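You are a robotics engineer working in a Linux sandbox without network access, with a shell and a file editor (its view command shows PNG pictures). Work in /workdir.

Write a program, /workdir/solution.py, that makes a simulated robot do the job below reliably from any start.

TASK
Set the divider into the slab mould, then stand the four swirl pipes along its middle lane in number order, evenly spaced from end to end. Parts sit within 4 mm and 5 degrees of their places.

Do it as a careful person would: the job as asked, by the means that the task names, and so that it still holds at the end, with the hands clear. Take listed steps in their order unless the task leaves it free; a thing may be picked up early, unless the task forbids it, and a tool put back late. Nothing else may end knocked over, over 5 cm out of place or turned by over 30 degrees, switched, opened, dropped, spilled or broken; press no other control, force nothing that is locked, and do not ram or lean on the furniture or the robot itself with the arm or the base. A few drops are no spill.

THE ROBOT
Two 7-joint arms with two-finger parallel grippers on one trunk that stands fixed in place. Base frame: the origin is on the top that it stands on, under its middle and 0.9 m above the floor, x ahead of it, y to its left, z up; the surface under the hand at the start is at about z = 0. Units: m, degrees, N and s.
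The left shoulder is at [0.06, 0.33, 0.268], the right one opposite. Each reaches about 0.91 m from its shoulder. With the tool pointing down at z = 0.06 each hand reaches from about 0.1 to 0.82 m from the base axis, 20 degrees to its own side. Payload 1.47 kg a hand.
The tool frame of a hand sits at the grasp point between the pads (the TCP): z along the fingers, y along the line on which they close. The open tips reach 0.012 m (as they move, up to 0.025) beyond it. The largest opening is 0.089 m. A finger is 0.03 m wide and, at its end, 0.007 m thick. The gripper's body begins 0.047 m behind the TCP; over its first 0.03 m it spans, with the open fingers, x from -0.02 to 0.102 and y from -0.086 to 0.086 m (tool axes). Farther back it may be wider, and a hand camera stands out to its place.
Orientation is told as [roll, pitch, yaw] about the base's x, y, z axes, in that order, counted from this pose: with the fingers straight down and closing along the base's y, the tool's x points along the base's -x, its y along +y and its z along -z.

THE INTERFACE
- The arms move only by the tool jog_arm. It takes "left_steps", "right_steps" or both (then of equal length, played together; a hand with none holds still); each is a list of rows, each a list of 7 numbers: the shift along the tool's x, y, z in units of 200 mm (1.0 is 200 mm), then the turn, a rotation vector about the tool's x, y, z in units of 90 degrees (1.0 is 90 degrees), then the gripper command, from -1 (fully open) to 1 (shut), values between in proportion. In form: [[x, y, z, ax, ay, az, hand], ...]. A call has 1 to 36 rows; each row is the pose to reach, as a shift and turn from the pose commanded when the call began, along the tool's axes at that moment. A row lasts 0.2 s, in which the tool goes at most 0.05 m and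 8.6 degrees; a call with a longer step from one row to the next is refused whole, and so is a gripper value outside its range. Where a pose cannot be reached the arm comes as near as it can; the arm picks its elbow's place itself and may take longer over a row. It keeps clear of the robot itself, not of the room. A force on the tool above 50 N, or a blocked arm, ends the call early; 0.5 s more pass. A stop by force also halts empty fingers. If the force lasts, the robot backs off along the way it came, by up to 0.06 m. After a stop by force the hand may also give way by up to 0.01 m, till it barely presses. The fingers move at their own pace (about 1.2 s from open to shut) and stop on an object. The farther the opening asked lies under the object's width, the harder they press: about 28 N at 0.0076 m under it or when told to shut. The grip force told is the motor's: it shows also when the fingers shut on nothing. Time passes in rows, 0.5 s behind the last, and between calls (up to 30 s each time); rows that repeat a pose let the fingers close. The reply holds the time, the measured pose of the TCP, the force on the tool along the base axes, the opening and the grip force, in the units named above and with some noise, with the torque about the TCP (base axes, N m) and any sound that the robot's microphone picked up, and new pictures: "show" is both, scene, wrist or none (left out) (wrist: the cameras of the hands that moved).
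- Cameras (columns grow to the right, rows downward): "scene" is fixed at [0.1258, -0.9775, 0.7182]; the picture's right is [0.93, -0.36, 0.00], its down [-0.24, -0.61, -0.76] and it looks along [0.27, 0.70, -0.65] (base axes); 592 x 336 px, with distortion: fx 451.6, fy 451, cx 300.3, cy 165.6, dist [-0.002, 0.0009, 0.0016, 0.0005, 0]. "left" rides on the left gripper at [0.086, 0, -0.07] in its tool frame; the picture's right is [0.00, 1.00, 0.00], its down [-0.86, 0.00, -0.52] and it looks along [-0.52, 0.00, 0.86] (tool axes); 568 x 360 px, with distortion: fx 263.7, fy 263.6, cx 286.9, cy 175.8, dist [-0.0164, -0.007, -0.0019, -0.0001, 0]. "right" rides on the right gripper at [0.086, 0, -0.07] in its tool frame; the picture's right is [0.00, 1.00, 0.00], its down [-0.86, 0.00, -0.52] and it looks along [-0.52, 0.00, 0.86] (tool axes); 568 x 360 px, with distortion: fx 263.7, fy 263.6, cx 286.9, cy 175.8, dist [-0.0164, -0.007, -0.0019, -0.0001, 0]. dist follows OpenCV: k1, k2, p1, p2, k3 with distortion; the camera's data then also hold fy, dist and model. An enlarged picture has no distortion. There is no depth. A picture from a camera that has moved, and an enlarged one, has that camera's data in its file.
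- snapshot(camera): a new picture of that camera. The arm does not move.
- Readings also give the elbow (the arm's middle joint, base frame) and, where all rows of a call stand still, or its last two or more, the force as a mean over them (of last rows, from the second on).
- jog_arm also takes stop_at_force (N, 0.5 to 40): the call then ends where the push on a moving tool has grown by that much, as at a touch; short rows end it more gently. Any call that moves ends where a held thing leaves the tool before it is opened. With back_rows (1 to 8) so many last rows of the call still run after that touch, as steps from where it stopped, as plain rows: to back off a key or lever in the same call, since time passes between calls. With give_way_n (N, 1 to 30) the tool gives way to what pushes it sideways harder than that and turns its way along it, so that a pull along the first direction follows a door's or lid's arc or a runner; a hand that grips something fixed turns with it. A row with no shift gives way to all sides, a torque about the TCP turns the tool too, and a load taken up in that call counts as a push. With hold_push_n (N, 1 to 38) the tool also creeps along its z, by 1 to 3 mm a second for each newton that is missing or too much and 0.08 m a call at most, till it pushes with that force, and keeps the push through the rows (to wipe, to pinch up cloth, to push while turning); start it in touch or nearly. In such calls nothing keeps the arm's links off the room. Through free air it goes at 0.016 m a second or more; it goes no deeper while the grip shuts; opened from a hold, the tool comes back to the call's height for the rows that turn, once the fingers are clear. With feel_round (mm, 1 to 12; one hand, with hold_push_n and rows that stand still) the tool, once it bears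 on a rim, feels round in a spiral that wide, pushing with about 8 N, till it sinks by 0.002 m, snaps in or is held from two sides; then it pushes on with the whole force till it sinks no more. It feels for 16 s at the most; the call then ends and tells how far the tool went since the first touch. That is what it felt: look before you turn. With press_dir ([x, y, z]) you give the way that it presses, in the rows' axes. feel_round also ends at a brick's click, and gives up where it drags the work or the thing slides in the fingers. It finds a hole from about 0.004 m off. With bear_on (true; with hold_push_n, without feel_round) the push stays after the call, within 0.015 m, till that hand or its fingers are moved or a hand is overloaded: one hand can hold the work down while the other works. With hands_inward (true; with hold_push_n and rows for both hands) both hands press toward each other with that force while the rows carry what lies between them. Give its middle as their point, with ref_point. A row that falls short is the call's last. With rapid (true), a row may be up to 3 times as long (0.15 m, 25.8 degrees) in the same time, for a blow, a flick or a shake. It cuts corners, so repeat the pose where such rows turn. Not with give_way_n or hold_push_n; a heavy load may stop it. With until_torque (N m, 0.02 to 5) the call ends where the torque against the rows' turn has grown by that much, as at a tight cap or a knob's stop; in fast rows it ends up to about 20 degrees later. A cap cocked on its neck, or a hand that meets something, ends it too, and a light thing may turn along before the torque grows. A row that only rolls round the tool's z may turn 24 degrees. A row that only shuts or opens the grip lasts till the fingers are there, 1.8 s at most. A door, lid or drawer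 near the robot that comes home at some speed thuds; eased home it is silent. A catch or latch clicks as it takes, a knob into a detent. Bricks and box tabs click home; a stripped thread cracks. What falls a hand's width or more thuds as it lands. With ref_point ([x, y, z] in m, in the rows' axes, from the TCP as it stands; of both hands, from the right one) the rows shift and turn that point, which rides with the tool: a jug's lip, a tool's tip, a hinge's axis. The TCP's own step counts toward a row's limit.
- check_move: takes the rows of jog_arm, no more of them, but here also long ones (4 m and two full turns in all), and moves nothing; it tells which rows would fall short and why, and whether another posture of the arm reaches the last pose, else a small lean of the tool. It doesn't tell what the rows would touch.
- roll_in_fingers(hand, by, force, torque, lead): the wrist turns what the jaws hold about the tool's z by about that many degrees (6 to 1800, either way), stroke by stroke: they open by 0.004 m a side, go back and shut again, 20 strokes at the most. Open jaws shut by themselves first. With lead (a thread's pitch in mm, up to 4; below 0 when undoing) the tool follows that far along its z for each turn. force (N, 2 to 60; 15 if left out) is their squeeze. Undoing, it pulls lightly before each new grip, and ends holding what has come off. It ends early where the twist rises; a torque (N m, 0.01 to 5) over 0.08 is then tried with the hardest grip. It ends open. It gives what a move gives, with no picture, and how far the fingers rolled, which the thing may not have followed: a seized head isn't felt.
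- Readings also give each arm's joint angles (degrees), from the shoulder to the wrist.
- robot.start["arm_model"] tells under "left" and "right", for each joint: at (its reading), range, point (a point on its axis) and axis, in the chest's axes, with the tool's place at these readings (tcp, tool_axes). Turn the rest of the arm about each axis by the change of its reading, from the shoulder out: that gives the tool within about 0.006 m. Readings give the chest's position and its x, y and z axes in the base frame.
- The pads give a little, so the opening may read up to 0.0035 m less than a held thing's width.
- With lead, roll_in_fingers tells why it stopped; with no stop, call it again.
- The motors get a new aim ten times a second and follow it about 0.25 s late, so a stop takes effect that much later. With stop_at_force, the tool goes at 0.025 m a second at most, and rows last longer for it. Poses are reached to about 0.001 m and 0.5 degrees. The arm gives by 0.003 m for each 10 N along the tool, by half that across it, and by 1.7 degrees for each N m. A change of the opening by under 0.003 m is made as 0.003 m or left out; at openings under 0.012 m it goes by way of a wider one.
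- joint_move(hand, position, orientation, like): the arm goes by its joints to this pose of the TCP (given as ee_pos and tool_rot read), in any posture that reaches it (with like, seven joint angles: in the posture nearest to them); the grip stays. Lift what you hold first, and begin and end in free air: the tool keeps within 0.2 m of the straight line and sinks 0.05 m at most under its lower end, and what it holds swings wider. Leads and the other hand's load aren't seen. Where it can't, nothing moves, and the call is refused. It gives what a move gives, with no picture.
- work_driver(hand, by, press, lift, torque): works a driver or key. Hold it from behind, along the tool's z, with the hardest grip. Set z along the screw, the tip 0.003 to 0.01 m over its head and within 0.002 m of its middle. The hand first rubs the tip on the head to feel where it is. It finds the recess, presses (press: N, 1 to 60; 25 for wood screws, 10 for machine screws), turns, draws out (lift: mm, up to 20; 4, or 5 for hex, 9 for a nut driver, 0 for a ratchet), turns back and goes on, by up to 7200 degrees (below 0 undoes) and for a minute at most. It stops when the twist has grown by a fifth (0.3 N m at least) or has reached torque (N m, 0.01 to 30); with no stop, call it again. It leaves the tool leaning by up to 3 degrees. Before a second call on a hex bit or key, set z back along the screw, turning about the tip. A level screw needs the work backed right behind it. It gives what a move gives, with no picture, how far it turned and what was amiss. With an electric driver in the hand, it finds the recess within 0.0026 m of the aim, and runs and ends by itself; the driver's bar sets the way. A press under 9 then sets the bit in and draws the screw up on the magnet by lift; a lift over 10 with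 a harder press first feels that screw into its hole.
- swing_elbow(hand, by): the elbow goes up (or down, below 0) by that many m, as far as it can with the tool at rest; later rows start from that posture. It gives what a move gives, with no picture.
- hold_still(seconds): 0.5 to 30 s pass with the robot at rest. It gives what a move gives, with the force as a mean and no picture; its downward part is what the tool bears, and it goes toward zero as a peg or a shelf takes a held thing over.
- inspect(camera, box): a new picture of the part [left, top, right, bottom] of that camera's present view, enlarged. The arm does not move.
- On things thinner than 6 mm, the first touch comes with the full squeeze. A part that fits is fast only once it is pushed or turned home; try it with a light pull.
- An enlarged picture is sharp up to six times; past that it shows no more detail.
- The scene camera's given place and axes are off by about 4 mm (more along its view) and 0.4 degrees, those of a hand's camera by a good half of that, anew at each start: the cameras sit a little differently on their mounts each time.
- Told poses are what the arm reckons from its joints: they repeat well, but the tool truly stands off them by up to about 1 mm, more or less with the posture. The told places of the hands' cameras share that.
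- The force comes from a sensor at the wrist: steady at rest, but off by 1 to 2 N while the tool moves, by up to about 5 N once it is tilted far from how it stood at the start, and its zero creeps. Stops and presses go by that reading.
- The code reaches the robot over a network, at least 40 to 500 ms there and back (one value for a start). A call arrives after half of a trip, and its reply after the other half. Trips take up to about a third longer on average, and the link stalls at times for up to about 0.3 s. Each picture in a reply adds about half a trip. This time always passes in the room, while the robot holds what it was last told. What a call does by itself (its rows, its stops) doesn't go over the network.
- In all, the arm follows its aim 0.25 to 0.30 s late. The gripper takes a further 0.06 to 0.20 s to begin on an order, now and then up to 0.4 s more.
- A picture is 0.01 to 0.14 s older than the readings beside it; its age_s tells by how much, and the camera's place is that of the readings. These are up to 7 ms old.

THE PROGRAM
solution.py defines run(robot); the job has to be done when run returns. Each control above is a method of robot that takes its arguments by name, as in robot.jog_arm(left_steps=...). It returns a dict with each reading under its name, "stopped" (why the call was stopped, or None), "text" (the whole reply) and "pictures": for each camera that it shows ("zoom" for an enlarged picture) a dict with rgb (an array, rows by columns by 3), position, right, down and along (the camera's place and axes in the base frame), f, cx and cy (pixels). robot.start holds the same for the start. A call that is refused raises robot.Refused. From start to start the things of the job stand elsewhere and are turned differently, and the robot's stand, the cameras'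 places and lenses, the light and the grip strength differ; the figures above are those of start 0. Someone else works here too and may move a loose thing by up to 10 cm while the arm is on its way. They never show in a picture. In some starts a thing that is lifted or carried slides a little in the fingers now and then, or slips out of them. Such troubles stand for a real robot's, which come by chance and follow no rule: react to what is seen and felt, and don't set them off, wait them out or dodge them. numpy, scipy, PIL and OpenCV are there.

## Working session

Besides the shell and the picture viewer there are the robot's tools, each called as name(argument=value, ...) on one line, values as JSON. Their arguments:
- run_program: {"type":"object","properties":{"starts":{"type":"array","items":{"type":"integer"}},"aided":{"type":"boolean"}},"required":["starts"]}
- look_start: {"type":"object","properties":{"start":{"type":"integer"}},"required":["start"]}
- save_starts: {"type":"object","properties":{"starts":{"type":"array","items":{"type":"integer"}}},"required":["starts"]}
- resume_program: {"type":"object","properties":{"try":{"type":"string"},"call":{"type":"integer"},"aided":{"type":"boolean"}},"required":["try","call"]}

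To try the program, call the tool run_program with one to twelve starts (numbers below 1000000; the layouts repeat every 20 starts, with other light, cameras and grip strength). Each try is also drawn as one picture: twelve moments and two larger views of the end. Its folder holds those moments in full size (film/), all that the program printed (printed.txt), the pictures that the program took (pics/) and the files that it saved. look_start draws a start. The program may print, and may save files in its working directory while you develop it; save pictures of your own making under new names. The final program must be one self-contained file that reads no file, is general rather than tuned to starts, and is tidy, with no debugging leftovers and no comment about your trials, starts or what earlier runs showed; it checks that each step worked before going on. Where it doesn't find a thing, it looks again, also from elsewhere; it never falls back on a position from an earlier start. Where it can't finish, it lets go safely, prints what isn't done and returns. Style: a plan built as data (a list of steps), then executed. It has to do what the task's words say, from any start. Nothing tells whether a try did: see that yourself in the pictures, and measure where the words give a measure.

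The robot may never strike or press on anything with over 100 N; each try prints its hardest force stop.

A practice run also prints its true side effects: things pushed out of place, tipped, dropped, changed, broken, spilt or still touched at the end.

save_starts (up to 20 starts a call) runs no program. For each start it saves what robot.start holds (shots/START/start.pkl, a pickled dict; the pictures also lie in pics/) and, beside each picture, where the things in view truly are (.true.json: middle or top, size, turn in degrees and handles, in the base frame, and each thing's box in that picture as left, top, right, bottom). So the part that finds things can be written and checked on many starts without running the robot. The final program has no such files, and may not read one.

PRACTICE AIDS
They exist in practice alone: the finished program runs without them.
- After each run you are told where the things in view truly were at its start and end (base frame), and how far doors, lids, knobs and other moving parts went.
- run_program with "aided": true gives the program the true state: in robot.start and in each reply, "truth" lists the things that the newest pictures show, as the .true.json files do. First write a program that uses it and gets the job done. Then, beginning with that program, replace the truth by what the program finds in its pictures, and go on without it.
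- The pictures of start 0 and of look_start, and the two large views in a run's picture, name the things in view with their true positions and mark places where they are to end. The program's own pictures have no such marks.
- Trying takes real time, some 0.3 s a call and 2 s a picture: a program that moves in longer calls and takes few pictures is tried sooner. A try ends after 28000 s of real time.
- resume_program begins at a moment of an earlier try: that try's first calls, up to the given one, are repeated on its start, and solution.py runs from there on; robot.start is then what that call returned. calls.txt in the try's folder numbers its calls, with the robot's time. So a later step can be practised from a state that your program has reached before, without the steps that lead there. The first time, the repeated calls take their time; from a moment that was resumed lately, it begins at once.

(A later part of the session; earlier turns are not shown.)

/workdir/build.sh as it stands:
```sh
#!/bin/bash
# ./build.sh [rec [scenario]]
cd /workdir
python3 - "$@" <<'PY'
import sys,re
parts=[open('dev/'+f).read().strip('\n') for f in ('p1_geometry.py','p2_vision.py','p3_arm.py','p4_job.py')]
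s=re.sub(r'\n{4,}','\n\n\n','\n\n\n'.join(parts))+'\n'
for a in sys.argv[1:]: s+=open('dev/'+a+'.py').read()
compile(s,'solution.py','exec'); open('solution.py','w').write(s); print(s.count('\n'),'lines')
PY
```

run_program(starts=[32,33,34,35,36], aided=true)

```text
start 32: the program ran to its end; ended at 493 s after 317 calls; force stops 0; side effects: none; picture: runs/026_start32/film.png
truly, at the start (base frame, m): mould divider middle [0.472, -0.615, 0.05], turned -90.0 degrees; swirl pipe middle [0.417, -0.41, 0.055], turned -105.0 degrees; swirl pipe middle [0.489, -0.429, 0.055], turned -176.0 degrees; swirl pipe middle [0.549, -0.4, 0.055], turned -84.0 degrees; swirl pipe middle [0.57, -0.296, 0.055], turned -93.0 degrees; silicone spatula middle [0.383, 0.042, 0.108], turned 130.0 degrees; spray head middle [0.215, -0.215, 0.149], slid to -0.0 (shut 0.0, open 0.007); lye jug middle [0.41, -0.278, 0.068], turned 110.0 degrees; mixing bowl middle [0.355, 0.096, 0.076], turned -41.0 degrees; white work mat middle [0.474, 0.105, 0.001], turned -90.0 degrees; alcohol spray middle [0.215, -0.215, 0.067], turned -90.0 degrees; slab mould middle [0.265, -0.5, 0.039], turned -90.0 degrees; fragrance jar middle [0.622, 0.14, 0.046], turned -78.0 degrees; jar lid middle [0.65, -0.285, 0.007], turned -90.0 degrees; dial middle [0.735, -0.295, 0.048], turned to 0.0 degrees (shut 0.0, open 355.0); kitchen timer middle [0.735, -0.295, 0.017], turned -80.0 degrees
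truly, at the end (base frame, m): mould divider middle [0.265, -0.5, 0.061], turned -90.0 degrees; swirl pipe middle [0.265, -0.408, 0.066], turned -91.0 degrees; swirl pipe middle [0.266, -0.469, 0.066], turned -91.0 degrees; swirl pipe middle [0.265, -0.531, 0.066], turned -91.0 degrees; swirl pipe middle [0.265, -0.593, 0.066], turned -90.0 degrees; spray head middle [0.215, -0.215, 0.149], slid to -0.0 (shut 0.0, open 0.007); lye jug middle [0.41, -0.278, 0.068], turned 110.0 degrees; alcohol spray middle [0.215, -0.215, 0.067], turned -90.0 degrees; silicone spatula middle [0.383, 0.042, 0.108], turned 130.0 degrees; slab mould middle [0.265, -0.5, 0.039], turned -90.0 degrees; mixing bowl middle [0.355, 0.096, 0.076], turned -41.0 degrees; cup of gold colourant middle [0.362, 0.423, 0.029], turned -90.0 degrees; white work mat middle [0.474, 0.105, 0.001], turned -90.0 degrees
truly, parts that move: spray head slides from 0 (shut) to 7 (open) mm: -0 at the start, -0 to -0 on the way, -0 at the end; dial turns from 0 (shut) to 355 (open) degrees: 0 at the start, 0 to 0 on the way, 0 at the end
topple: TOPPLED 2
Done.
clock 493 cpu 26 calls 317

start 33: the program ran to its end; ended at 303 s after 244 calls; force stops 0; side effects: none; picture: runs/026_start33/film.png
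truly, at the start (base frame, m): mould divider middle [0.472, -0.565, 0.05], turned -90.0 degrees; swirl pipe middle [0.421, -0.387, 0.055], turned -131.0 degrees; swirl pipe middle [0.487, -0.362, 0.055], turned -93.0 degrees; swirl pipe middle [0.56, -0.379, 0.055], turned -99.0 degrees; swirl pipe middle [0.573, -0.231, 0.055], turned -53.0 degrees; silicone spatula middle [0.383, 0.092, 0.108], turned 130.0 degrees; slab mould middle [0.265, -0.45, 0.039], turned -90.0 degrees; mixing bowl middle [0.355, 0.146, 0.076], turned -41.0 degrees; lye jug middle [0.41, -0.228, 0.068], turned 110.0 degrees; spray head middle [0.215, -0.165, 0.149], slid to -0.0 (shut 0.0, open 0.007); white work mat middle [0.475, 0.155, 0.001], turned -91.0 degrees; fragrance jar middle [0.622, 0.19, 0.046], turned -78.0 degrees; mould lid middle [0.678, -0.585, 0.016], turned -90.0 degrees; bamboo swirl stick middle [0.26, -0.665, 0.004], turned -2.0 degrees; alcohol spray middle [0.215, -0.165, 0.067], turned -90.0 degrees; jar lid middle [0.65, -0.235, 0.007], turned -90.0 degrees
truly, at the end (base frame, m): mould divider middle [0.265, -0.45, 0.061], turned -90.0 degrees; swirl pipe middle [0.265, -0.359, 0.066], turned -90.0 degrees; swirl pipe middle [0.266, -0.419, 0.066], turned -91.0 degrees; swirl pipe middle [0.265, -0.481, 0.066], turned -91.0 degrees; swirl pipe middle [0.265, -0.543, 0.066], turned -91.0 degrees; silicone spatula middle [0.383, 0.092, 0.108], turned 130.0 degrees; mixing bowl middle [0.355, 0.146, 0.076], turned -41.0 degrees; slab mould middle [0.265, -0.45, 0.039], turned -90.0 degrees; lye jug middle [0.41, -0.228, 0.068], turned 110.0 degrees; white work mat middle [0.475, 0.155, 0.001], turned -91.0 degrees; spray head middle [0.215, -0.165, 0.149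], slid to -0.0 (shut 0.0, open 0.007); mould lid middle [0.678, -0.585, 0.016], turned -90.0 degrees
truly, parts that move: spray head slides from 0 (shut) to 7 (open) mm: -0 at the start, -0 to -0 on the way, -0 at the end; dial turns from 0 (shut) to 355 (open) degrees: 0 at the start, 0 to 0 on the way, 0 at the end
topple: TOPPLED 4
Done.
clock 303 cpu 19 calls 244

start 34: the program ran to its end; ended at 489 s after 268 calls; force stops 0; side effects: none; picture: runs/026_start34/film.png
truly, at the start (base frame, m): mould divider middle [0.472, -0.565, 0.05], turned -90.0 degrees; swirl pipe middle [0.419, -0.371, 0.055], turned -92.0 degrees; swirl pipe middle [0.505, -0.388, 0.055], turned -92.0 degrees; swirl pipe middle [0.542, -0.244, 0.055], turned 91.0 degrees; swirl pipe middle [0.665, -0.376, 0.055], turned 90.0 degrees; silicone spatula middle [0.383, 0.092, 0.108], turned 130.0 degrees; slab mould middle [0.265, -0.45, 0.039], turned -90.0 degrees; mixing bowl middle [0.355, 0.146, 0.076], turned -41.0 degrees; spray head middle [0.215, -0.165, 0.149], slid to -0.0 (shut 0.0, open 0.007); lye jug middle [0.41, -0.228, 0.068], turned 110.0 degrees; white work mat middle [0.475, 0.155, 0.001], turned -91.0 degrees; fragrance jar middle [0.622, 0.19, 0.046], turned -78.0 degrees; alcohol spray middle [0.215, -0.165, 0.067], turned -90.0 degrees; mould lid middle [0.678, -0.585, 0.016], turned -90.0 degrees; bamboo swirl stick middle [0.26, -0.665, 0.004], turned -2.0 degrees; jar lid middle [0.65, -0.235, 0.007], turned -90.0 degrees
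truly, at the end (base frame, m): mould divider middle [0.265, -0.45, 0.061], turned -90.0 degrees; swirl pipe middle [0.266, -0.358, 0.066], turned -90.0 degrees; swirl pipe middle [0.266, -0.419, 0.066], turned -90.0 degrees; swirl pipe middle [0.266, -0.48, 0.066], turned -116.0 degrees; swirl pipe middle [0.265, -0.542, 0.066], turned -90.0 degrees; silicone spatula middle [0.383, 0.092, 0.108], turned 130.0 degrees; mixing bowl middle [0.355, 0.146, 0.076], turned -41.0 degrees; slab mould middle [0.265, -0.45, 0.039], turned -90.0 degrees; lye jug middle [0.41, -0.228, 0.068], turned 110.0 degrees; white work mat middle [0.475, 0.155, 0.001], turned -91.0 degrees; mould lid middle [0.678, -0.585, 0.016], turned -90.0 degrees; spray head middle [0.215, -0.165, 0.149], slid to -0.0 (shut 0.0, open 0.007); bamboo swirl stick middle [0.26, -0.665, 0.004], turned -2.0 degrees
truly, parts that move: spray head slides from 0 (shut) to 7 (open) mm: -0 at the start, -0 to -0 on the way, -0 at the end; dial turns from 0 (shut) to 355 (open) degrees: 0 at the start, 0 to 0 on the way, 0 at the end
topple: TOPPLED 1
Done.
clock 489 cpu 19 calls 268

start 35: the program ran to its end; ended at 605 s after 396 calls; force stops 0; side effects: none; picture: runs/026_start35/film.png
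truly, at the start (base frame, m): mould divider middle [0.472, -0.565, 0.05], turned -90.0 degrees; swirl pipe middle [0.42, -0.386, 0.055], turned -88.0 degrees; swirl pipe middle [0.48, -0.382, 0.055], turned -90.0 degrees; swirl pipe middle [0.548, -0.354, 0.055], turned -56.0 degrees; swirl pipe middle [0.633, -0.338, 0.055], turned 174.0 degrees; silicone spatula middle [0.383, 0.092, 0.108], turned 130.0 degrees; slab mould middle [0.265, -0.45, 0.039], turned -90.0 degrees; lye jug middle [0.41, -0.228, 0.068], turned 110.0 degrees; alcohol spray middle [0.215, -0.165, 0.067], turned -90.0 degrees; mixing bowl middle [0.355, 0.146, 0.076], turned -41.0 degrees; bamboo swirl stick middle [0.26, -0.665, 0.004], turned -2.0 degrees; white work mat middle [0.475, 0.155, 0.001], turned -91.0 degrees; jar lid middle [0.65, -0.235, 0.007], turned -90.0 degrees; mould lid middle [0.678, -0.585, 0.016], turned -90.0 degrees
truly, at the end (base frame, m): mould divider middle [0.266, -0.45, 0.061], turned -90.0 degrees; swirl pipe middle [0.264, -0.358, 0.066], turned -90.0 degrees; swirl pipe middle [0.264, -0.419, 0.066], turned -90.0 degrees; swirl pipe middle [0.264, -0.48, 0.066], turned -91.0 degrees; swirl pipe middle [0.265, -0.542, 0.066], turned -90.0 degrees; silicone spatula middle [0.383, 0.092, 0.108], turned 130.0 degrees; slab mould middle [0.265, -0.45, 0.039], turned -90.0 degrees; mixing bowl middle [0.355, 0.146, 0.076], turned -41.0 degrees; lye jug middle [0.41, -0.228, 0.068], turned 110.0 degrees; white work mat middle [0.475, 0.155, 0.001], turned -91.0 degrees; cup of gold colourant middle [0.362, 0.473, 0.029], turned -90.0 degrees; gold-taped pouring jug middle [0.23, 0.486, 0.058], turned -12.0 degrees; alcohol spray middle [0.215, -0.165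, 0.067], turned -90.0 degrees; bamboo swirl stick middle [0.26, -0.665, 0.004], turned -2.0 degrees
truly, parts that move: dial turns from 0 (shut) to 355 (open) degrees: 0 at the start, 0 to 0 on the way, 0 at the end; spray head slides from 0 (shut) to 7 (open) mm: -0 at the start, -0 to -0 on the way, -0 at the end
set the divider into the mould: the divider is no longer where it was
topple: TOPPLED 2
stand pipe 2 in the middle lane: it slipped out of the fingers
stand pipe 2 in the middle lane: it slipped out of the fingers
Done.
clock 605 cpu 34 calls 396

start 36: the program ran to its end; ended at 1050 s after 611 calls; force stops 0; side effects: none; picture: runs/026_start36/film.png
truly, at the start (base frame, m): mould divider middle [0.472, -0.565, 0.05], turned -90.0 degrees; swirl pipe middle [0.424, -0.374, 0.055], turned -101.0 degrees; swirl pipe middle [0.487, -0.362, 0.055], turned -93.0 degrees; swirl pipe middle [0.555, -0.259, 0.055], turned -112.0 degrees; swirl pipe middle [0.559, -0.356, 0.055], turned -93.0 degrees; silicone spatula middle [0.383, 0.092, 0.108], turned 130.0 degrees; slab mould middle [0.265, -0.45, 0.039], turned -90.0 degrees; lye jug middle [0.41, -0.228, 0.068], turned 110.0 degrees; mixing bowl middle [0.355, 0.146, 0.076], turned -41.0 degrees; spray head middle [0.215, -0.165, 0.149], slid to -0.0 (shut 0.0, open 0.007); bamboo swirl stick middle [0.26, -0.665, 0.004], turned -2.0 degrees; white work mat middle [0.474, 0.155, 0.001], turned -90.0 degrees; fragrance jar middle [0.622, 0.19, 0.046], turned -78.0 degrees; alcohol spray middle [0.215, -0.165, 0.067], turned -90.0 degrees; mould lid middle [0.678, -0.585, 0.016], turned -90.0 degrees; jar lid middle [0.65, -0.235, 0.007], turned -90.0 degrees
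truly, at the end (base frame, m): mould divider middle [0.266, -0.45, 0.061], turned -90.0 degrees; swirl pipe middle [0.443, -0.308, 0.021], turned 142.0 degrees; swirl pipe middle [0.266, -0.419, 0.066], turned -91.0 degrees; swirl pipe middle [0.266, -0.481, 0.066], turned -90.0 degrees; swirl pipe middle [0.265, -0.543, 0.066], turned -91.0 degrees; silicone spatula middle [0.383, 0.092, 0.108], turned 130.0 degrees; mixing bowl middle [0.355, 0.146, 0.076], turned -41.0 degrees; slab mould middle [0.265, -0.45, 0.039], turned -90.0 degrees; lye jug middle [0.41, -0.228, 0.068], turned 110.0 degrees; bamboo swirl stick middle [0.26, -0.665, 0.004], turned -2.0 degrees; white work mat middle [0.474, 0.155, 0.001], turned -90.0 degrees; cup of gold colourant middle [0.362, 0.473, 0.029], turned -90.0 degrees; gold-taped pouring jug middle [0.23, 0.486, 0.058], turned -12.0 degrees; spray head middle [0.215, -0.165, 0.149], slid to -0.0 (shut 0.0, open 0.007)
truly, parts that move: spray head slides from 0 (shut) to 7 (open) mm: -0 at the start, -0 to -0 on the way, -0 at the end; dial turns from 0 (shut) to 355 (open) degrees: 0 at the start, 0 to 0 on the way, 0 at the end
topple: TOPPLED 1
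stand pipe 1 in the middle lane: the hand has no room at the pipe
stand pipe 1 in the middle lane: the hand has no room at the pipe
stand pipe 1 in the middle lane: the hand has no room at the pipe
stand pipe 1 in the middle lane: the hand has no room at the pipe
stand pipe 1 in the middle lane: the hand has no room at the pipe
stand pipe 1 in the middle lane: the hand has no room at the pipe
stand pipe 1 in the middle lane: the hand has no room at the pipe
stand pipe 1 in the middle lane: the hand has no room at the pipe
stand pipe 1 in the middle lane: the hand has no room at the pipe
stand pipe 1 in the middle lane: the hand has no room at the pipe
stand pipe 1 in the middle lane: the hand has no room at the pipe
stand pipe 1 in the middle lane: the hand has no room at the pipe
stand pipe 1 in the middle lane: the hand has no room at the pipe
stand pipe 1 in the middle lane: the hand has no room at the pipe
stand pipe 1 in the middle lane: the hand has no room at the pipe
stand pipe 1 in the middle lane: the hand has no room at the pipe
Not done: stand pipe 1 in the middle lane
clock 1050 cpu 70 calls 611
```

```bash
cd /workdir && ./build.sh && grep -n -i "truth\|pickle\|open(\|trace\|debug" solution.py; awk 'length>118' solution.py | wc -l; md5sum solution.py
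```

```text
1183 lines
0
f92d7ad78cc326d95a80bb8d0875a225  solution.py
```

run_program(starts=[212,213,214,215,216,217,218,219,220,221,224,229])

```text
start 212: the program ran to its end; ended at 534 s after 330 calls; force stops 0; side effects: none; picture: runs/027_start212/film.png
truly, at the start (base frame, m): mould divider middle [0.472, -0.615, 0.05], turned -90.0 degrees; swirl pipe middle [0.417, -0.41, 0.055], turned -105.0 degrees; swirl pipe middle [0.489, -0.429, 0.055], turned -176.0 degrees; swirl pipe middle [0.549, -0.4, 0.055], turned -84.0 degrees; swirl pipe middle [0.57, -0.296, 0.055], turned -93.0 degrees; silicone spatula middle [0.383, 0.042, 0.108], turned 130.0 degrees; slab mould middle [0.265, -0.5, 0.039], turned -90.0 degrees; spray head middle [0.215, -0.215, 0.149], slid to -0.0 (shut 0.0, open 0.007); mixing bowl middle [0.355, 0.096, 0.076], turned -41.0 degrees; lye jug middle [0.41, -0.278, 0.068], turned 110.0 degrees; alcohol spray middle [0.215, -0.215, 0.067], turned -90.0 degrees; white work mat middle [0.474, 0.105, 0.001], turned -90.0 degrees; bamboo swirl stick middle [0.26, -0.715, 0.004], turned -2.0 degrees; fragrance jar middle [0.622, 0.14, 0.046], turned -78.0 degrees; jar lid middle [0.65, -0.285, 0.007], turned -90.0 degrees
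truly, at the end (base frame, m): mould divider middle [0.266, -0.499, 0.061], turned -90.0 degrees; swirl pipe middle [0.267, -0.407, 0.066], turned -91.0 degrees; swirl pipe middle [0.265, -0.468, 0.066], turned -90.0 degrees; swirl pipe middle [0.267, -0.53, 0.066], turned -91.0 degrees; swirl pipe middle [0.265, -0.592, 0.066], turned -92.0 degrees; slab mould middle [0.265, -0.5, 0.039], turned -90.0 degrees; spray head middle [0.215, -0.215, 0.149], slid to -0.0 (shut 0.0, open 0.007); silicone spatula middle [0.383, 0.042, 0.108], turned 130.0 degrees; lye jug middle [0.41, -0.278, 0.068], turned 110.0 degrees; mixing bowl middle [0.355, 0.096, 0.076], turned -41.0 degrees; gold-taped pouring jug middle [0.23, 0.436, 0.058], turned -12.0 degrees; cup of gold colourant middle [0.362, 0.423, 0.029], turned -90.0 degrees; alcohol spray middle [0.215, -0.215, 0.067], turned -90.0 degrees; bamboo swirl stick middle [0.26, -0.715, 0.004], turned -2.0 degrees; white work mat middle [0.474, 0.105, 0.001], turned -90.0 degrees
truly, parts that move: spray head slides from 0 (shut) to 7 (open) mm: -0 at the start, -0 to -0 on the way, -0 at the end; dial turns from 0 (shut) to 355 (open) degrees: 0 at the start, 0 to 0 on the way, 0 at the end
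stand pipe 4 in the middle lane: it slipped out of the fingers
Done.

start 213: the program ran to its end; ended at 375 s after 213 calls; force stops 0; side effects: none; picture: runs/027_start213/film.png
truly, at the start (base frame, m): mould divider middle [0.472, -0.565, 0.05], turned -90.0 degrees; swirl pipe middle [0.421, -0.387, 0.055], turned -131.0 degrees; swirl pipe middle [0.487, -0.362, 0.055], turned -93.0 degrees; swirl pipe middle [0.561, -0.378, 0.055], turned -99.0 degrees; swirl pipe middle [0.573, -0.231, 0.055], turned -53.0 degrees; silicone spatula middle [0.383, 0.092, 0.108], turned 130.0 degrees; spray head middle [0.215, -0.165, 0.149], slid to -0.0 (shut 0.0, open 0.007); mixing bowl middle [0.355, 0.146, 0.076], turned -41.0 degrees; slab mould middle [0.265, -0.45, 0.039], turned -90.0 degrees; lye jug middle [0.41, -0.228, 0.068], turned 110.0 degrees; alcohol spray middle [0.215, -0.165, 0.067], turned -90.0 degrees; bamboo swirl stick middle [0.26, -0.665, 0.004], turned -2.0 degrees; white work mat middle [0.474, 0.155, 0.001], turned -90.0 degrees; mould lid middle [0.678, -0.585, 0.016], turned -90.0 degrees
truly, at the end (base frame, m): mould divider middle [0.265, -0.45, 0.061], turned -90.0 degrees; swirl pipe middle [0.265, -0.358, 0.066], turned -90.0 degrees; swirl pipe middle [0.266, -0.419, 0.066], turned -90.0 degrees; swirl pipe middle [0.266, -0.481, 0.066], turned -91.0 degrees; swirl pipe middle [0.265, -0.542, 0.066], turned -91.0 degrees; silicone spatula middle [0.383, 0.092, 0.108], turned 130.0 degrees; mixing bowl middle [0.355, 0.146, 0.076], turned -41.0 degrees; slab mould middle [0.265, -0.45, 0.039], turned -90.0 degrees; lye jug middle [0.41, -0.228, 0.068], turned 110.0 degrees; bamboo swirl stick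 middle [0.26, -0.665, 0.004], turned -2.0 degrees; white work mat middle [0.474, 0.155, 0.001], turned -90.0 degrees; mould lid middle [0.678, -0.585, 0.016], turned -90.0 degrees
truly, parts that move: spray head slides from 0 (shut) to 7 (open) mm: -0 at the start, -0 to -0 on the way, -0 at the end; dial turns from 0 (shut) to 355 (open) degrees: 0 at the start, 0 to 0 on the way, 0 at the end
Done.

start 214: the program ran to its end; ended at 513 s after 281 calls; force stops 0; side effects: none; picture: runs/027_start214/film.png
truly, at the start (base frame, m): mould divider middle [0.472, -0.565, 0.05], turned -90.0 degrees; swirl pipe middle [0.419, -0.37, 0.055], turned -92.0 degrees; swirl pipe middle [0.505, -0.388, 0.055], turned -92.0 degrees; swirl pipe middle [0.542, -0.244, 0.055], turned 91.0 degrees; swirl pipe middle [0.665, -0.376, 0.055], turned 90.0 degrees; silicone spatula middle [0.383, 0.092, 0.108], turned 130.0 degrees; slab mould middle [0.265, -0.45, 0.039], turned -90.0 degrees; mixing bowl middle [0.355, 0.146, 0.076], turned -41.0 degrees; spray head middle [0.215, -0.165, 0.149], slid to -0.0 (shut 0.0, open 0.007); lye jug middle [0.41, -0.228, 0.068], turned 110.0 degrees; white work mat middle [0.474, 0.155, 0.001], turned -90.0 degrees; bamboo swirl stick middle [0.26, -0.665, 0.004], turned -2.0 degrees; fragrance jar middle [0.622, 0.19, 0.046], turned -78.0 degrees; alcohol spray middle [0.215, -0.165, 0.067], turned -90.0 degrees; jar lid middle [0.65, -0.235, 0.007], turned -90.0 degrees; mould lid middle [0.678, -0.585, 0.016], turned -90.0 degrees
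truly, at the end (base frame, m): mould divider middle [0.266, -0.45, 0.061], turned -90.0 degrees; swirl pipe middle [0.266, -0.359, 0.066], turned -91.0 degrees; swirl pipe middle [0.266, -0.42, 0.066], turned -91.0 degrees; swirl pipe middle [0.266, -0.481, 0.066], turned -115.0 degrees; swirl pipe middle [0.266, -0.543, 0.066], turned -90.0 degrees; silicone spatula middle [0.383, 0.092, 0.108], turned 130.0 degrees; mixing bowl middle [0.355, 0.146, 0.076], turned -41.0 degrees; slab mould middle [0.265, -0.45, 0.039], turned -90.0 degrees; bamboo swirl stick middle [0.26, -0.665, 0.004], turned -2.0 degrees; lye jug middle [0.41, -0.228, 0.068], turned 110.0 degrees; white work mat middle [0.474, 0.155, 0.001], turned -90.0 degrees; cup of gold colourant middle [0.362, 0.473, 0.029], turned -90.0 degrees; gold-taped pouring jug middle [0.23, 0.486, 0.058], turned -12.0 degrees; spray head middle [0.215, -0.165, 0.149], slid to -0.0 (shut 0.0, open 0.007)
truly, parts that move: spray head slides from 0 (shut) to 7 (open) mm: -0 at the start, -0 to -0 on the way, -0 at the end; dial turns from 0 (shut) to 355 (open) degrees: 0 at the start, 0 to 0 on the way, 0 at the end
set the divider into the mould: it slipped out of the fingers
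set the divider into the mould: it slipped out of the fingers
stand pipe 4 in the middle lane: it slipped out of the fingers
Done.

start 215: the program ran to its end; ended at 385 s after 225 calls; force stops 0; side effects: none; picture: runs/027_start215/film.png
truly, at the start (base frame, m): mould divider middle [0.472, -0.565, 0.05], turned -90.0 degrees; swirl pipe middle [0.42, -0.386, 0.055], turned -88.0 degrees; swirl pipe middle [0.48, -0.382, 0.055], turned -90.0 degrees; swirl pipe middle [0.548, -0.353, 0.055], turned -56.0 degrees; swirl pipe middle [0.633, -0.337, 0.055], turned 174.0 degrees; spray head middle [0.215, -0.165, 0.149], slid to -0.0 (shut 0.0, open 0.007); silicone spatula middle [0.383, 0.092, 0.108], turned 130.0 degrees; slab mould middle [0.265, -0.45, 0.039], turned -90.0 degrees; mixing bowl middle [0.355, 0.146, 0.076], turned -41.0 degrees; alcohol spray middle [0.215, -0.165, 0.067], turned -90.0 degrees; lye jug middle [0.41, -0.228, 0.068], turned 110.0 degrees; white work mat middle [0.474, 0.155, 0.001], turned -90.0 degrees; bamboo swirl stick middle [0.26, -0.665, 0.004], turned -2.0 degrees
truly, at the end (base frame, m): mould divider middle [0.265, -0.45, 0.061], turned -90.0 degrees; swirl pipe middle [0.266, -0.359, 0.066], turned -46.0 degrees; swirl pipe middle [0.266, -0.42, 0.066], turned -90.0 degrees; swirl pipe middle [0.266, -0.481, 0.066], turned -90.0 degrees; swirl pipe middle [0.266, -0.542, 0.066], turned -90.0 degrees; silicone spatula middle [0.383, 0.092, 0.108], turned 130.0 degrees; slab mould middle [0.265, -0.45, 0.039], turned -90.0 degrees; mixing bowl middle [0.355, 0.146, 0.076], turned -41.0 degrees; lye jug middle [0.41, -0.228, 0.068], turned 110.0 degrees; spray head middle [0.215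, -0.165, 0.149], slid to -0.0 (shut 0.0, open 0.007); white work mat middle [0.474, 0.155, 0.001], turned -90.0 degrees; cup of gold colourant middle [0.362, 0.473, 0.029], turned -90.0 degrees; bamboo swirl stick middle [0.26, -0.665, 0.004], turned -2.0 degrees; alcohol spray middle [0.215, -0.165, 0.067], turned -90.0 degrees
truly, parts that move: spray head slides from 0 (shut) to 7 (open) mm: -0 at the start, -0 to -0 on the way, -0 at the end; dial turns from 0 (shut) to 355 (open) degrees: 0 at the start, 0 to 0 on the way, 0 at the end
Done.

start 216: the program ran to its end; ended at 308 s after 243 calls; force stops 0; side effects: none; picture: runs/027_start216/film.png
truly, at the start (base frame, m): mould divider middle [0.472, -0.565, 0.05], turned -90.0 degrees; swirl pipe middle [0.424, -0.374, 0.055], turned -101.0 degrees; swirl pipe middle [0.487, -0.362, 0.055], turned -93.0 degrees; swirl pipe middle [0.555, -0.259, 0.055], turned -112.0 degrees; swirl pipe middle [0.559, -0.357, 0.055], turned -93.0 degrees; silicone spatula middle [0.383, 0.092, 0.108], turned 130.0 degrees; lye jug middle [0.41, -0.228, 0.068], turned 110.0 degrees; mixing bowl middle [0.355, 0.146, 0.076], turned -41.0 degrees; slab mould middle [0.265, -0.45, 0.039], turned -90.0 degrees; spray head middle [0.215, -0.165, 0.149], slid to -0.0 (shut 0.0, open 0.007); white work mat middle [0.475, 0.155, 0.001], turned -91.0 degrees; alcohol spray middle [0.215, -0.165, 0.067], turned -90.0 degrees; fragrance jar middle [0.622, 0.19, 0.046], turned -78.0 degrees; bamboo swirl stick middle [0.26, -0.665, 0.004], turned -2.0 degrees; jar lid middle [0.65, -0.235, 0.007], turned -90.0 degrees; mould lid middle [0.678, -0.585, 0.016], turned -90.0 degrees
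truly, at the end (base frame, m): mould divider middle [0.265, -0.45, 0.061], turned -90.0 degrees; swirl pipe middle [0.266, -0.358, 0.066], turned -90.0 degrees; swirl pipe middle [0.265, -0.419, 0.066], turned -90.0 degrees; swirl pipe middle [0.265, -0.479, 0.066], turned -92.0 degrees; swirl pipe middle [0.265, -0.543, 0.066], turned -91.0 degrees; silicone spatula middle [0.383, 0.092, 0.108], turned 130.0 degrees; mixing bowl middle [0.355, 0.146, 0.076], turned -41.0 degrees; slab mould middle [0.265, -0.45, 0.039], turned -90.0 degrees; lye jug middle [0.41, -0.228, 0.068], turned 110.0 degrees; bamboo swirl stick middle [0.26, -0.665, 0.004], turned -2.0 degrees; white work mat middle [0.475, 0.155, 0.001], turned -91.0 degrees; spray head middle [0.215, -0.165, 0.149], slid to -0.0 (shut 0.0, open 0.007)
truly, parts that move: spray head slides from 0 (shut) to 7 (open) mm: -0 at the start, -0 to -0 on the way, -0 at the end; dial turns from 0 (shut) to 355 (open) degrees: 0 at the start, 0 to 0 on the way, 0 at the end
set the divider into the mould: the divider is no longer where it was
stand pipe 4 in the middle lane: it slipped out of the fingers
Done.

start 217: the program ran to its end; ended at 338 s after 209 calls; force stops 0; side effects: none; picture: runs/027_start217/film.png
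truly, at the start (base frame, m): mould divider middle [0.472, -0.565, 0.05], turned -90.0 degrees; swirl pipe middle [0.414, -0.389, 0.055], turned -116.0 degrees; swirl pipe middle [0.484, -0.369, 0.055], turned -113.0 degrees; swirl pipe middle [0.558, -0.348, 0.055], turned -108.0 degrees; swirl pipe middle [0.66, -0.345, 0.055], turned -162.0 degrees; silicone spatula middle [0.383, 0.092, 0.108], turned 130.0 degrees; mixing bowl middle [0.355, 0.146, 0.076], turned -41.0 degrees; slab mould middle [0.265, -0.45, 0.039], turned -90.0 degrees; lye jug middle [0.41, -0.228, 0.068], turned 110.0 degrees; spray head middle [0.215, -0.165, 0.149], slid to -0.0 (shut 0.0, open 0.007); white work mat middle [0.475, 0.155, 0.001], turned -91.0 degrees; fragrance jar middle [0.622, 0.19, 0.046], turned -78.0 degrees; bamboo swirl stick middle [0.26, -0.665, 0.004], turned -2.0 degrees; alcohol spray middle [0.215, -0.165, 0.067], turned -90.0 degrees; jar lid middle [0.65, -0.235, 0.007], turned -90.0 degrees; mould lid middle [0.678, -0.585, 0.016], turned -90.0 degrees
truly, at the end (base frame, m): mould divider middle [0.266, -0.45, 0.061], turned -90.0 degrees; swirl pipe middle [0.266, -0.359, 0.066], turned -91.0 degrees; swirl pipe middle [0.266, -0.42, 0.066], turned -90.0 degrees; swirl pipe middle [0.266, -0.48, 0.066], turned -90.0 degrees; swirl pipe middle [0.266, -0.542, 0.066], turned -90.0 degrees; silicone spatula middle [0.383, 0.092, 0.108], turned 130.0 degrees; mixing bowl middle [0.355, 0.146, 0.076], turned -41.0 degrees; slab mould middle [0.265, -0.45, 0.039], turned -90.0 degrees; bamboo swirl stick middle [0.26, -0.665, 0.004], turned -2.0 degrees; lye jug middle [0.41, -0.228, 0.068], turned 110.0 degrees; white work mat middle [0.475, 0.155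, 0.001], turned -91.0 degrees; spray head middle [0.215, -0.165, 0.149], slid to -0.0 (shut 0.0, open 0.007)
truly, parts that move: spray head slides from 0 (shut) to 7 (open) mm: -0 at the start, -0 to -0 on the way, -0 at the end; dial turns from 0 (shut) to 355 (open) degrees: 0 at the start, 0 to 0 on the way, 0 at the end
Done.

start 218: the program ran to its end; ended at 372 s after 252 calls; force stops 0; side effects: none; picture: runs/027_start218/film.png
truly, at the start (base frame, m): mould divider middle [0.472, -0.565, 0.05], turned -90.0 degrees; swirl pipe middle [0.44, -0.372, 0.055], turned -102.0 degrees; swirl pipe middle [0.569, -0.376, 0.055], turned -16.0 degrees; swirl pipe middle [0.566, -0.19, 0.055], turned -88.0 degrees; swirl pipe middle [0.727, -0.362, 0.055], turned 25.0 degrees; silicone spatula middle [0.383, 0.092, 0.108], turned 130.0 degrees; slab mould middle [0.265, -0.45, 0.039], turned -90.0 degrees; mixing bowl middle [0.355, 0.146, 0.076], turned -41.0 degrees; lye jug middle [0.41, -0.228, 0.068], turned 110.0 degrees; bamboo swirl stick middle [0.26, -0.665, 0.004], turned -2.0 degrees; white work mat middle [0.474, 0.155, 0.001], turned -90.0 degrees; fragrance jar middle [0.622, 0.19, 0.046], turned -78.0 degrees; spray head middle [0.215, -0.165, 0.149], slid to -0.0 (shut 0.0, open 0.007); mould lid middle [0.678, -0.585, 0.016], turned -90.0 degrees; jar lid middle [0.65, -0.235, 0.007], turned -90.0 degrees; alcohol spray middle [0.215, -0.165, 0.067], turned -90.0 degrees
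truly, at the end (base frame, m): mould divider middle [0.265, -0.45, 0.061], turned -90.0 degrees; swirl pipe middle [0.265, -0.359, 0.066], turned -91.0 degrees; swirl pipe middle [0.265, -0.42, 0.066], turned -90.0 degrees; swirl pipe middle [0.265, -0.481, 0.066], turned -90.0 degrees; swirl pipe middle [0.265, -0.542, 0.066], turned -92.0 degrees; silicone spatula middle [0.383, 0.092, 0.108], turned 130.0 degrees; mixing bowl middle [0.355, 0.146, 0.076], turned -41.0 degrees; slab mould middle [0.265, -0.45, 0.039], turned -90.0 degrees; lye jug middle [0.41, -0.228, 0.068], turned 110.0 degrees; white work mat middle [0.474, 0.155, 0.001], turned -90.0 degrees; bamboo swirl stick middle [0.26, -0.665, 0.004], turned -2.0 degrees; gold-taped pouring jug middle [0.23, 0.486, 0.058], turned -12.0 degrees; spray head middle [0.215, -0.165, 0.149], slid to -0.0 (shut 0.0, open 0.007)
truly, parts that move: spray head slides from 0 (shut) to 7 (open) mm: -0 at the start, -0 to -0 on the way, -0 at the end; dial turns from 0 (shut) to 355 (open) degrees: 0 at the start, 0 to 0 on the way, 0 at the end
set the divider into the mould: the divider is no longer where it was
set the divider into the mould: it slipped out of the fingers
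Done.

start 219: the program ran to its end; ended at 599 s after 226 calls; force stops 0; side effects: none; picture: runs/027_start219/film.png
truly, at the start (base frame, m): mould divider middle [0.472, -0.565, 0.05], turned -90.0 degrees; swirl pipe middle [0.3, -0.245, 0.055], turned -63.0 degrees; swirl pipe middle [0.434, -0.372, 0.055], turned -79.0 degrees; swirl pipe middle [0.522, -0.396, 0.055], turned -108.0 degrees; swirl pipe middle [0.578, -0.28, 0.055], turned -1.0 degrees; silicone spatula middle [0.383, 0.092, 0.108], turned 130.0 degrees; spray head middle [0.215, -0.165, 0.149], slid to -0.0 (shut 0.0, open 0.007); lye jug middle [0.41, -0.228, 0.068], turned 110.0 degrees; mixing bowl middle [0.355, 0.146, 0.076], turned -41.0 degrees; alcohol spray middle [0.215, -0.165, 0.067], turned -90.0 degrees; slab mould middle [0.265, -0.45, 0.039], turned -90.0 degrees; white work mat middle [0.474, 0.155, 0.001], turned -90.0 degrees; bamboo swirl stick middle [0.26, -0.665, 0.004], turned -2.0 degrees; fragrance jar middle [0.622, 0.19, 0.046], turned -78.0 degrees; jar lid middle [0.65, -0.235, 0.007], turned -90.0 degrees
truly, at the end (base frame, m): mould divider middle [0.474, -0.567, 0.053], turned -85.0 degrees; swirl pipe middle [0.3, -0.245, 0.055], turned -63.0 degrees; swirl pipe middle [0.434, -0.372, 0.055], turned -79.0 degrees; swirl pipe middle [0.522, -0.396, 0.055], turned -108.0 degrees; swirl pipe middle [0.578, -0.28, 0.055], turned -1.0 degrees; silicone spatula middle [0.383, 0.092, 0.108], turned 130.0 degrees; mixing bowl middle [0.355, 0.146, 0.076], turned -41.0 degrees; slab mould middle [0.265, -0.45, 0.039], turned -90.0 degrees; lye jug middle [0.41, -0.228, 0.068], turned 110.0 degrees; spray head middle [0.215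, -0.165, 0.149], slid to -0.0 (shut 0.0, open 0.007); white work mat middle [0.474, 0.155, 0.001], turned -90.0 degrees; bamboo swirl stick middle [0.26, -0.665, 0.004], turned -2.0 degrees
truly, parts that move: spray head slides from 0 (shut) to 7 (open) mm: -0 at the start, -0 to -0 on the way, -0 at the end; dial turns from 0 (shut) to 355 (open) degrees: 0 at the start, 0 to 0 on the way, 0 at the end
set the divider into the mould: it slipped out of the fingers
set the divider into the mould: the divider is not to be seen
set the divider into the mould: the divider is not to be seen
set the divider into the mould: the divider is not to be seen
set the divider into the mould: the divider is not to be seen
set the divider into the mould: the divider is not to be seen
set the divider into the mould: the divider is not to be seen
set the divider into the mould: the divider is not to be seen
Not done: set the divider into the mould; stand pipe 1 in the middle lane; stand pipe 2 in the middle lane; stand pipe 3 in the middle lane; stand pipe 4 in the middle lane

start 220: the program ran to its end; ended at 336 s after 224 calls; force stops 0; side effects: none; picture: runs/027_start220/film.png
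truly, at the start (base frame, m): mould divider middle [0.472, -0.565, 0.05], turned -90.0 degrees; swirl pipe middle [0.415, -0.376, 0.055], turned -95.0 degrees; swirl pipe middle [0.48, -0.392, 0.055], turned -102.0 degrees; swirl pipe middle [0.589, -0.328, 0.055], turned -61.0 degrees; swirl pipe middle [0.675, -0.355, 0.055], turned 36.0 degrees; spray head middle [0.215, -0.165, 0.149], slid to -0.0 (shut 0.0, open 0.007); silicone spatula middle [0.383, 0.092, 0.108], turned 130.0 degrees; slab mould middle [0.265, -0.45, 0.039], turned -90.0 degrees; mixing bowl middle [0.355, 0.146, 0.076], turned -41.0 degrees; alcohol spray middle [0.215, -0.165, 0.067], turned -90.0 degrees; lye jug middle [0.41, -0.228, 0.068], turned 110.0 degrees; bamboo swirl stick middle [0.26, -0.665, 0.004], turned -2.0 degrees; mould lid middle [0.678, -0.585, 0.016], turned -90.0 degrees; white work mat middle [0.475, 0.155, 0.001], turned -91.0 degrees
truly, at the end (base frame, m): mould divider middle [0.266, -0.45, 0.061], turned -90.0 degrees; swirl pipe middle [0.266, -0.359, 0.066], turned -91.0 degrees; swirl pipe middle [0.266, -0.419, 0.066], turned -91.0 degrees; swirl pipe middle [0.266, -0.481, 0.066], turned -92.0 degrees; swirl pipe middle [0.266, -0.542, 0.066], turned -91.0 degrees; silicone spatula middle [0.383, 0.092, 0.108], turned 130.0 degrees; mixing bowl middle [0.355, 0.146, 0.076], turned -41.0 degrees; slab mould middle [0.265, -0.45, 0.039], turned -90.0 degrees; lye jug middle [0.41, -0.228, 0.068], turned 110.0 degrees; spray head middle [0.215, -0.165, 0.149], slid to -0.0 (shut 0.0, open 0.007); bamboo swirl stick middle [0.26, -0.665, 0.004], turned -2.0 degrees; white work mat middle [0.475, 0.155, 0.001], turned -91.0 degrees; cup of gold colourant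 middle [0.362, 0.473, 0.029], turned -90.0 degrees
truly, parts that move: spray head slides from 0 (shut) to 7 (open) mm: -0 at the start, -0 to -0 on the way, -0 at the end; dial turns from 0 (shut) to 355 (open) degrees: 0 at the start, 0 to 0 on the way, 0 at the end
Done.

start 221: the program ran to its end; ended at 302 s after 220 calls; force stops 0; side effects: none; picture: runs/027_start221/film.png
truly, at the start (base frame, m): mould divider middle [0.522, -0.565, 0.05], turned -90.0 degrees; swirl pipe middle [0.471, -0.38, 0.055], turned -96.0 degrees; swirl pipe middle [0.535, -0.389, 0.055], turned -100.0 degrees; swirl pipe middle [0.597, -0.302, 0.055], turned -87.0 degrees; swirl pipe middle [0.666, -0.304, 0.055], turned 74.0 degrees; spray head middle [0.265, -0.165, 0.149], slid to -0.0 (shut 0.0, open 0.007); silicone spatula middle [0.433, 0.092, 0.108], turned 130.0 degrees; slab mould middle [0.315, -0.45, 0.039], turned -90.0 degrees; alcohol spray middle [0.265, -0.165, 0.067], turned -90.0 degrees; lye jug middle [0.46, -0.228, 0.068], turned 110.0 degrees; mixing bowl middle [0.405, 0.146, 0.076], turned -41.0 degrees; bamboo swirl stick middle [0.31, -0.665, 0.004], turned -2.0 degrees; white work mat middle [0.524, 0.155, 0.001], turned -90.0 degrees
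truly, at the end (base frame, m): mould divider middle [0.316, -0.449, 0.061], turned -90.0 degrees; swirl pipe middle [0.316, -0.357, 0.066], turned -90.0 degrees; swirl pipe middle [0.316, -0.419, 0.066], turned -90.0 degrees; swirl pipe middle [0.316, -0.481, 0.066], turned -90.0 degrees; swirl pipe middle [0.315, -0.543, 0.066], turned -91.0 degrees; silicone spatula middle [0.433, 0.092, 0.108], turned 130.0 degrees; slab mould middle [0.315, -0.45, 0.039], turned -90.0 degrees; mixing bowl middle [0.405, 0.146, 0.076], turned -41.0 degrees; bamboo swirl stick middle [0.31, -0.665, 0.004], turned -2.0 degrees; lye jug middle [0.46, -0.228, 0.068], turned 110.0 degrees; spray head middle [0.265, -0.165, 0.149], slid to -0.0 (shut 0.0, open 0.007); white work mat middle [0.524, 0.155, 0.001], turned -90.0 degrees
truly, parts that move: spray head slides from 0 (shut) to 7 (open) mm: -0 at the start, -0 to -0 on the way, -0 at the end; dial turns from 0 (shut) to 355 (open) degrees: 0 at the start, 0 to 0 on the way, 0 at the end
Done.

start 224: the program ran to its end; ended at 377 s after 231 calls; force stops 0; side effects: none; picture: runs/027_start224/film.png
truly, at the start (base frame, m): mould divider middle [0.472, -0.565, 0.05], turned -90.0 degrees; swirl pipe middle [0.41, -0.397, 0.055], turned -74.0 degrees; swirl pipe middle [0.505, -0.382, 0.055], turned -102.0 degrees; swirl pipe middle [0.561, -0.293, 0.055], turned 72.0 degrees; swirl pipe middle [0.692, -0.396, 0.055], turned 138.0 degrees; silicone spatula middle [0.383, 0.092, 0.108], turned 130.0 degrees; spray head middle [0.215, -0.165, 0.149], slid to -0.0 (shut 0.0, open 0.007); mixing bowl middle [0.355, 0.146, 0.076], turned -41.0 degrees; lye jug middle [0.41, -0.228, 0.068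], turned 110.0 degrees; alcohol spray middle [0.215, -0.165, 0.067], turned -90.0 degrees; slab mould middle [0.265, -0.45, 0.039], turned -90.0 degrees; white work mat middle [0.475, 0.155, 0.001], turned -91.0 degrees; bamboo swirl stick middle [0.26, -0.665, 0.004], turned -2.0 degrees; fragrance jar middle [0.622, 0.19, 0.046], turned -78.0 degrees
truly, at the end (base frame, m): mould divider middle [0.265, -0.45, 0.061], turned -90.0 degrees; swirl pipe middle [0.265, -0.358, 0.066], turned -92.0 degrees; swirl pipe middle [0.266, -0.419, 0.066], turned -91.0 degrees; swirl pipe middle [0.266, -0.48, 0.066], turned -92.0 degrees; swirl pipe middle [0.266, -0.541, 0.066], turned -90.0 degrees; silicone spatula middle [0.383, 0.092, 0.108], turned 130.0 degrees; mixing bowl middle [0.355, 0.146, 0.076], turned -41.0 degrees; slab mould middle [0.265, -0.45, 0.039], turned -90.0 degrees; bamboo swirl stick middle [0.26, -0.665, 0.004], turned -2.0 degrees; lye jug middle [0.41, -0.228, 0.068], turned 110.0 degrees; white work mat middle [0.475, 0.155, 0.001], turned -91.0 degrees; spray head middle [0.215, -0.165, 0.149], slid to -0.0 (shut 0.0, open 0.007)
truly, parts that move: spray head slides from 0 (shut) to 7 (open) mm: -0 at the start, -0 to -0 on the way, -0 at the end; dial turns from 0 (shut) to 355 (open) degrees: 0 at the start, 0 to 0 on the way, 0 at the end
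Done.

start 229: the program ran to its end; ended at 283 s after 221 calls; force stops 0; side effects: none; picture: runs/027_start229/film.png
truly, at the start (base frame, m): mould divider middle [0.472, -0.565, 0.05], turned -90.0 degrees; swirl pipe middle [0.419, -0.349, 0.055], turned -96.0 degrees; swirl pipe middle [0.486, -0.394, 0.055], turned -93.0 degrees; swirl pipe middle [0.555, -0.336, 0.055], turned -67.0 degrees; swirl pipe middle [0.653, -0.363, 0.055], turned 52.0 degrees; spray head middle [0.215, -0.165, 0.149], slid to -0.0 (shut 0.0, open 0.007); silicone spatula middle [0.383, 0.092, 0.108], turned 130.0 degrees; lye jug middle [0.41, -0.228, 0.068], turned 110.0 degrees; alcohol spray middle [0.215, -0.165, 0.067], turned -90.0 degrees; slab mould middle [0.265, -0.45, 0.039], turned -90.0 degrees; mixing bowl middle [0.355, 0.146, 0.076], turned -41.0 degrees; white work mat middle [0.475, 0.155, 0.001], turned -91.0 degrees; bamboo swirl stick middle [0.26, -0.665, 0.004], turned -2.0 degrees; jar lid middle [0.65, -0.235, 0.007], turned -90.0 degrees; fragrance jar middle [0.622, 0.19, 0.046], turned -78.0 degrees
truly, at the end (base frame, m): mould divider middle [0.266, -0.45, 0.061], turned -90.0 degrees; swirl pipe middle [0.266, -0.358, 0.066], turned -92.0 degrees; swirl pipe middle [0.266, -0.42, 0.066], turned -90.0 degrees; swirl pipe middle [0.266, -0.48, 0.066], turned -92.0 degrees; swirl pipe middle [0.265, -0.543, 0.066], turned -91.0 degrees; silicone spatula middle [0.383, 0.092, 0.108], turned 130.0 degrees; slab mould middle [0.265, -0.45, 0.039], turned -90.0 degrees; spray head middle [0.215, -0.165, 0.149], slid to -0.0 (shut 0.0, open 0.007); mixing bowl middle [0.355, 0.146, 0.076], turned -41.0 degrees; lye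 jug middle [0.41, -0.228, 0.068], turned 110.0 degrees; alcohol spray middle [0.215, -0.165, 0.067], turned -90.0 degrees; white work mat middle [0.475, 0.155, 0.001], turned -91.0 degrees; gold-taped pouring jug middle [0.23, 0.486, 0.058], turned -12.0 degrees; bamboo swirl stick middle [0.26, -0.665, 0.004], turned -2.0 degrees
truly, parts that move: spray head slides from 0 (shut) to 7 (open) mm: -0 at the start, -0 to -0 on the way, -0 at the end; dial turns from 0 (shut) to 355 (open) degrees: 0 at the start, 0 to 0 on the way, 0 at the end
Done.
```

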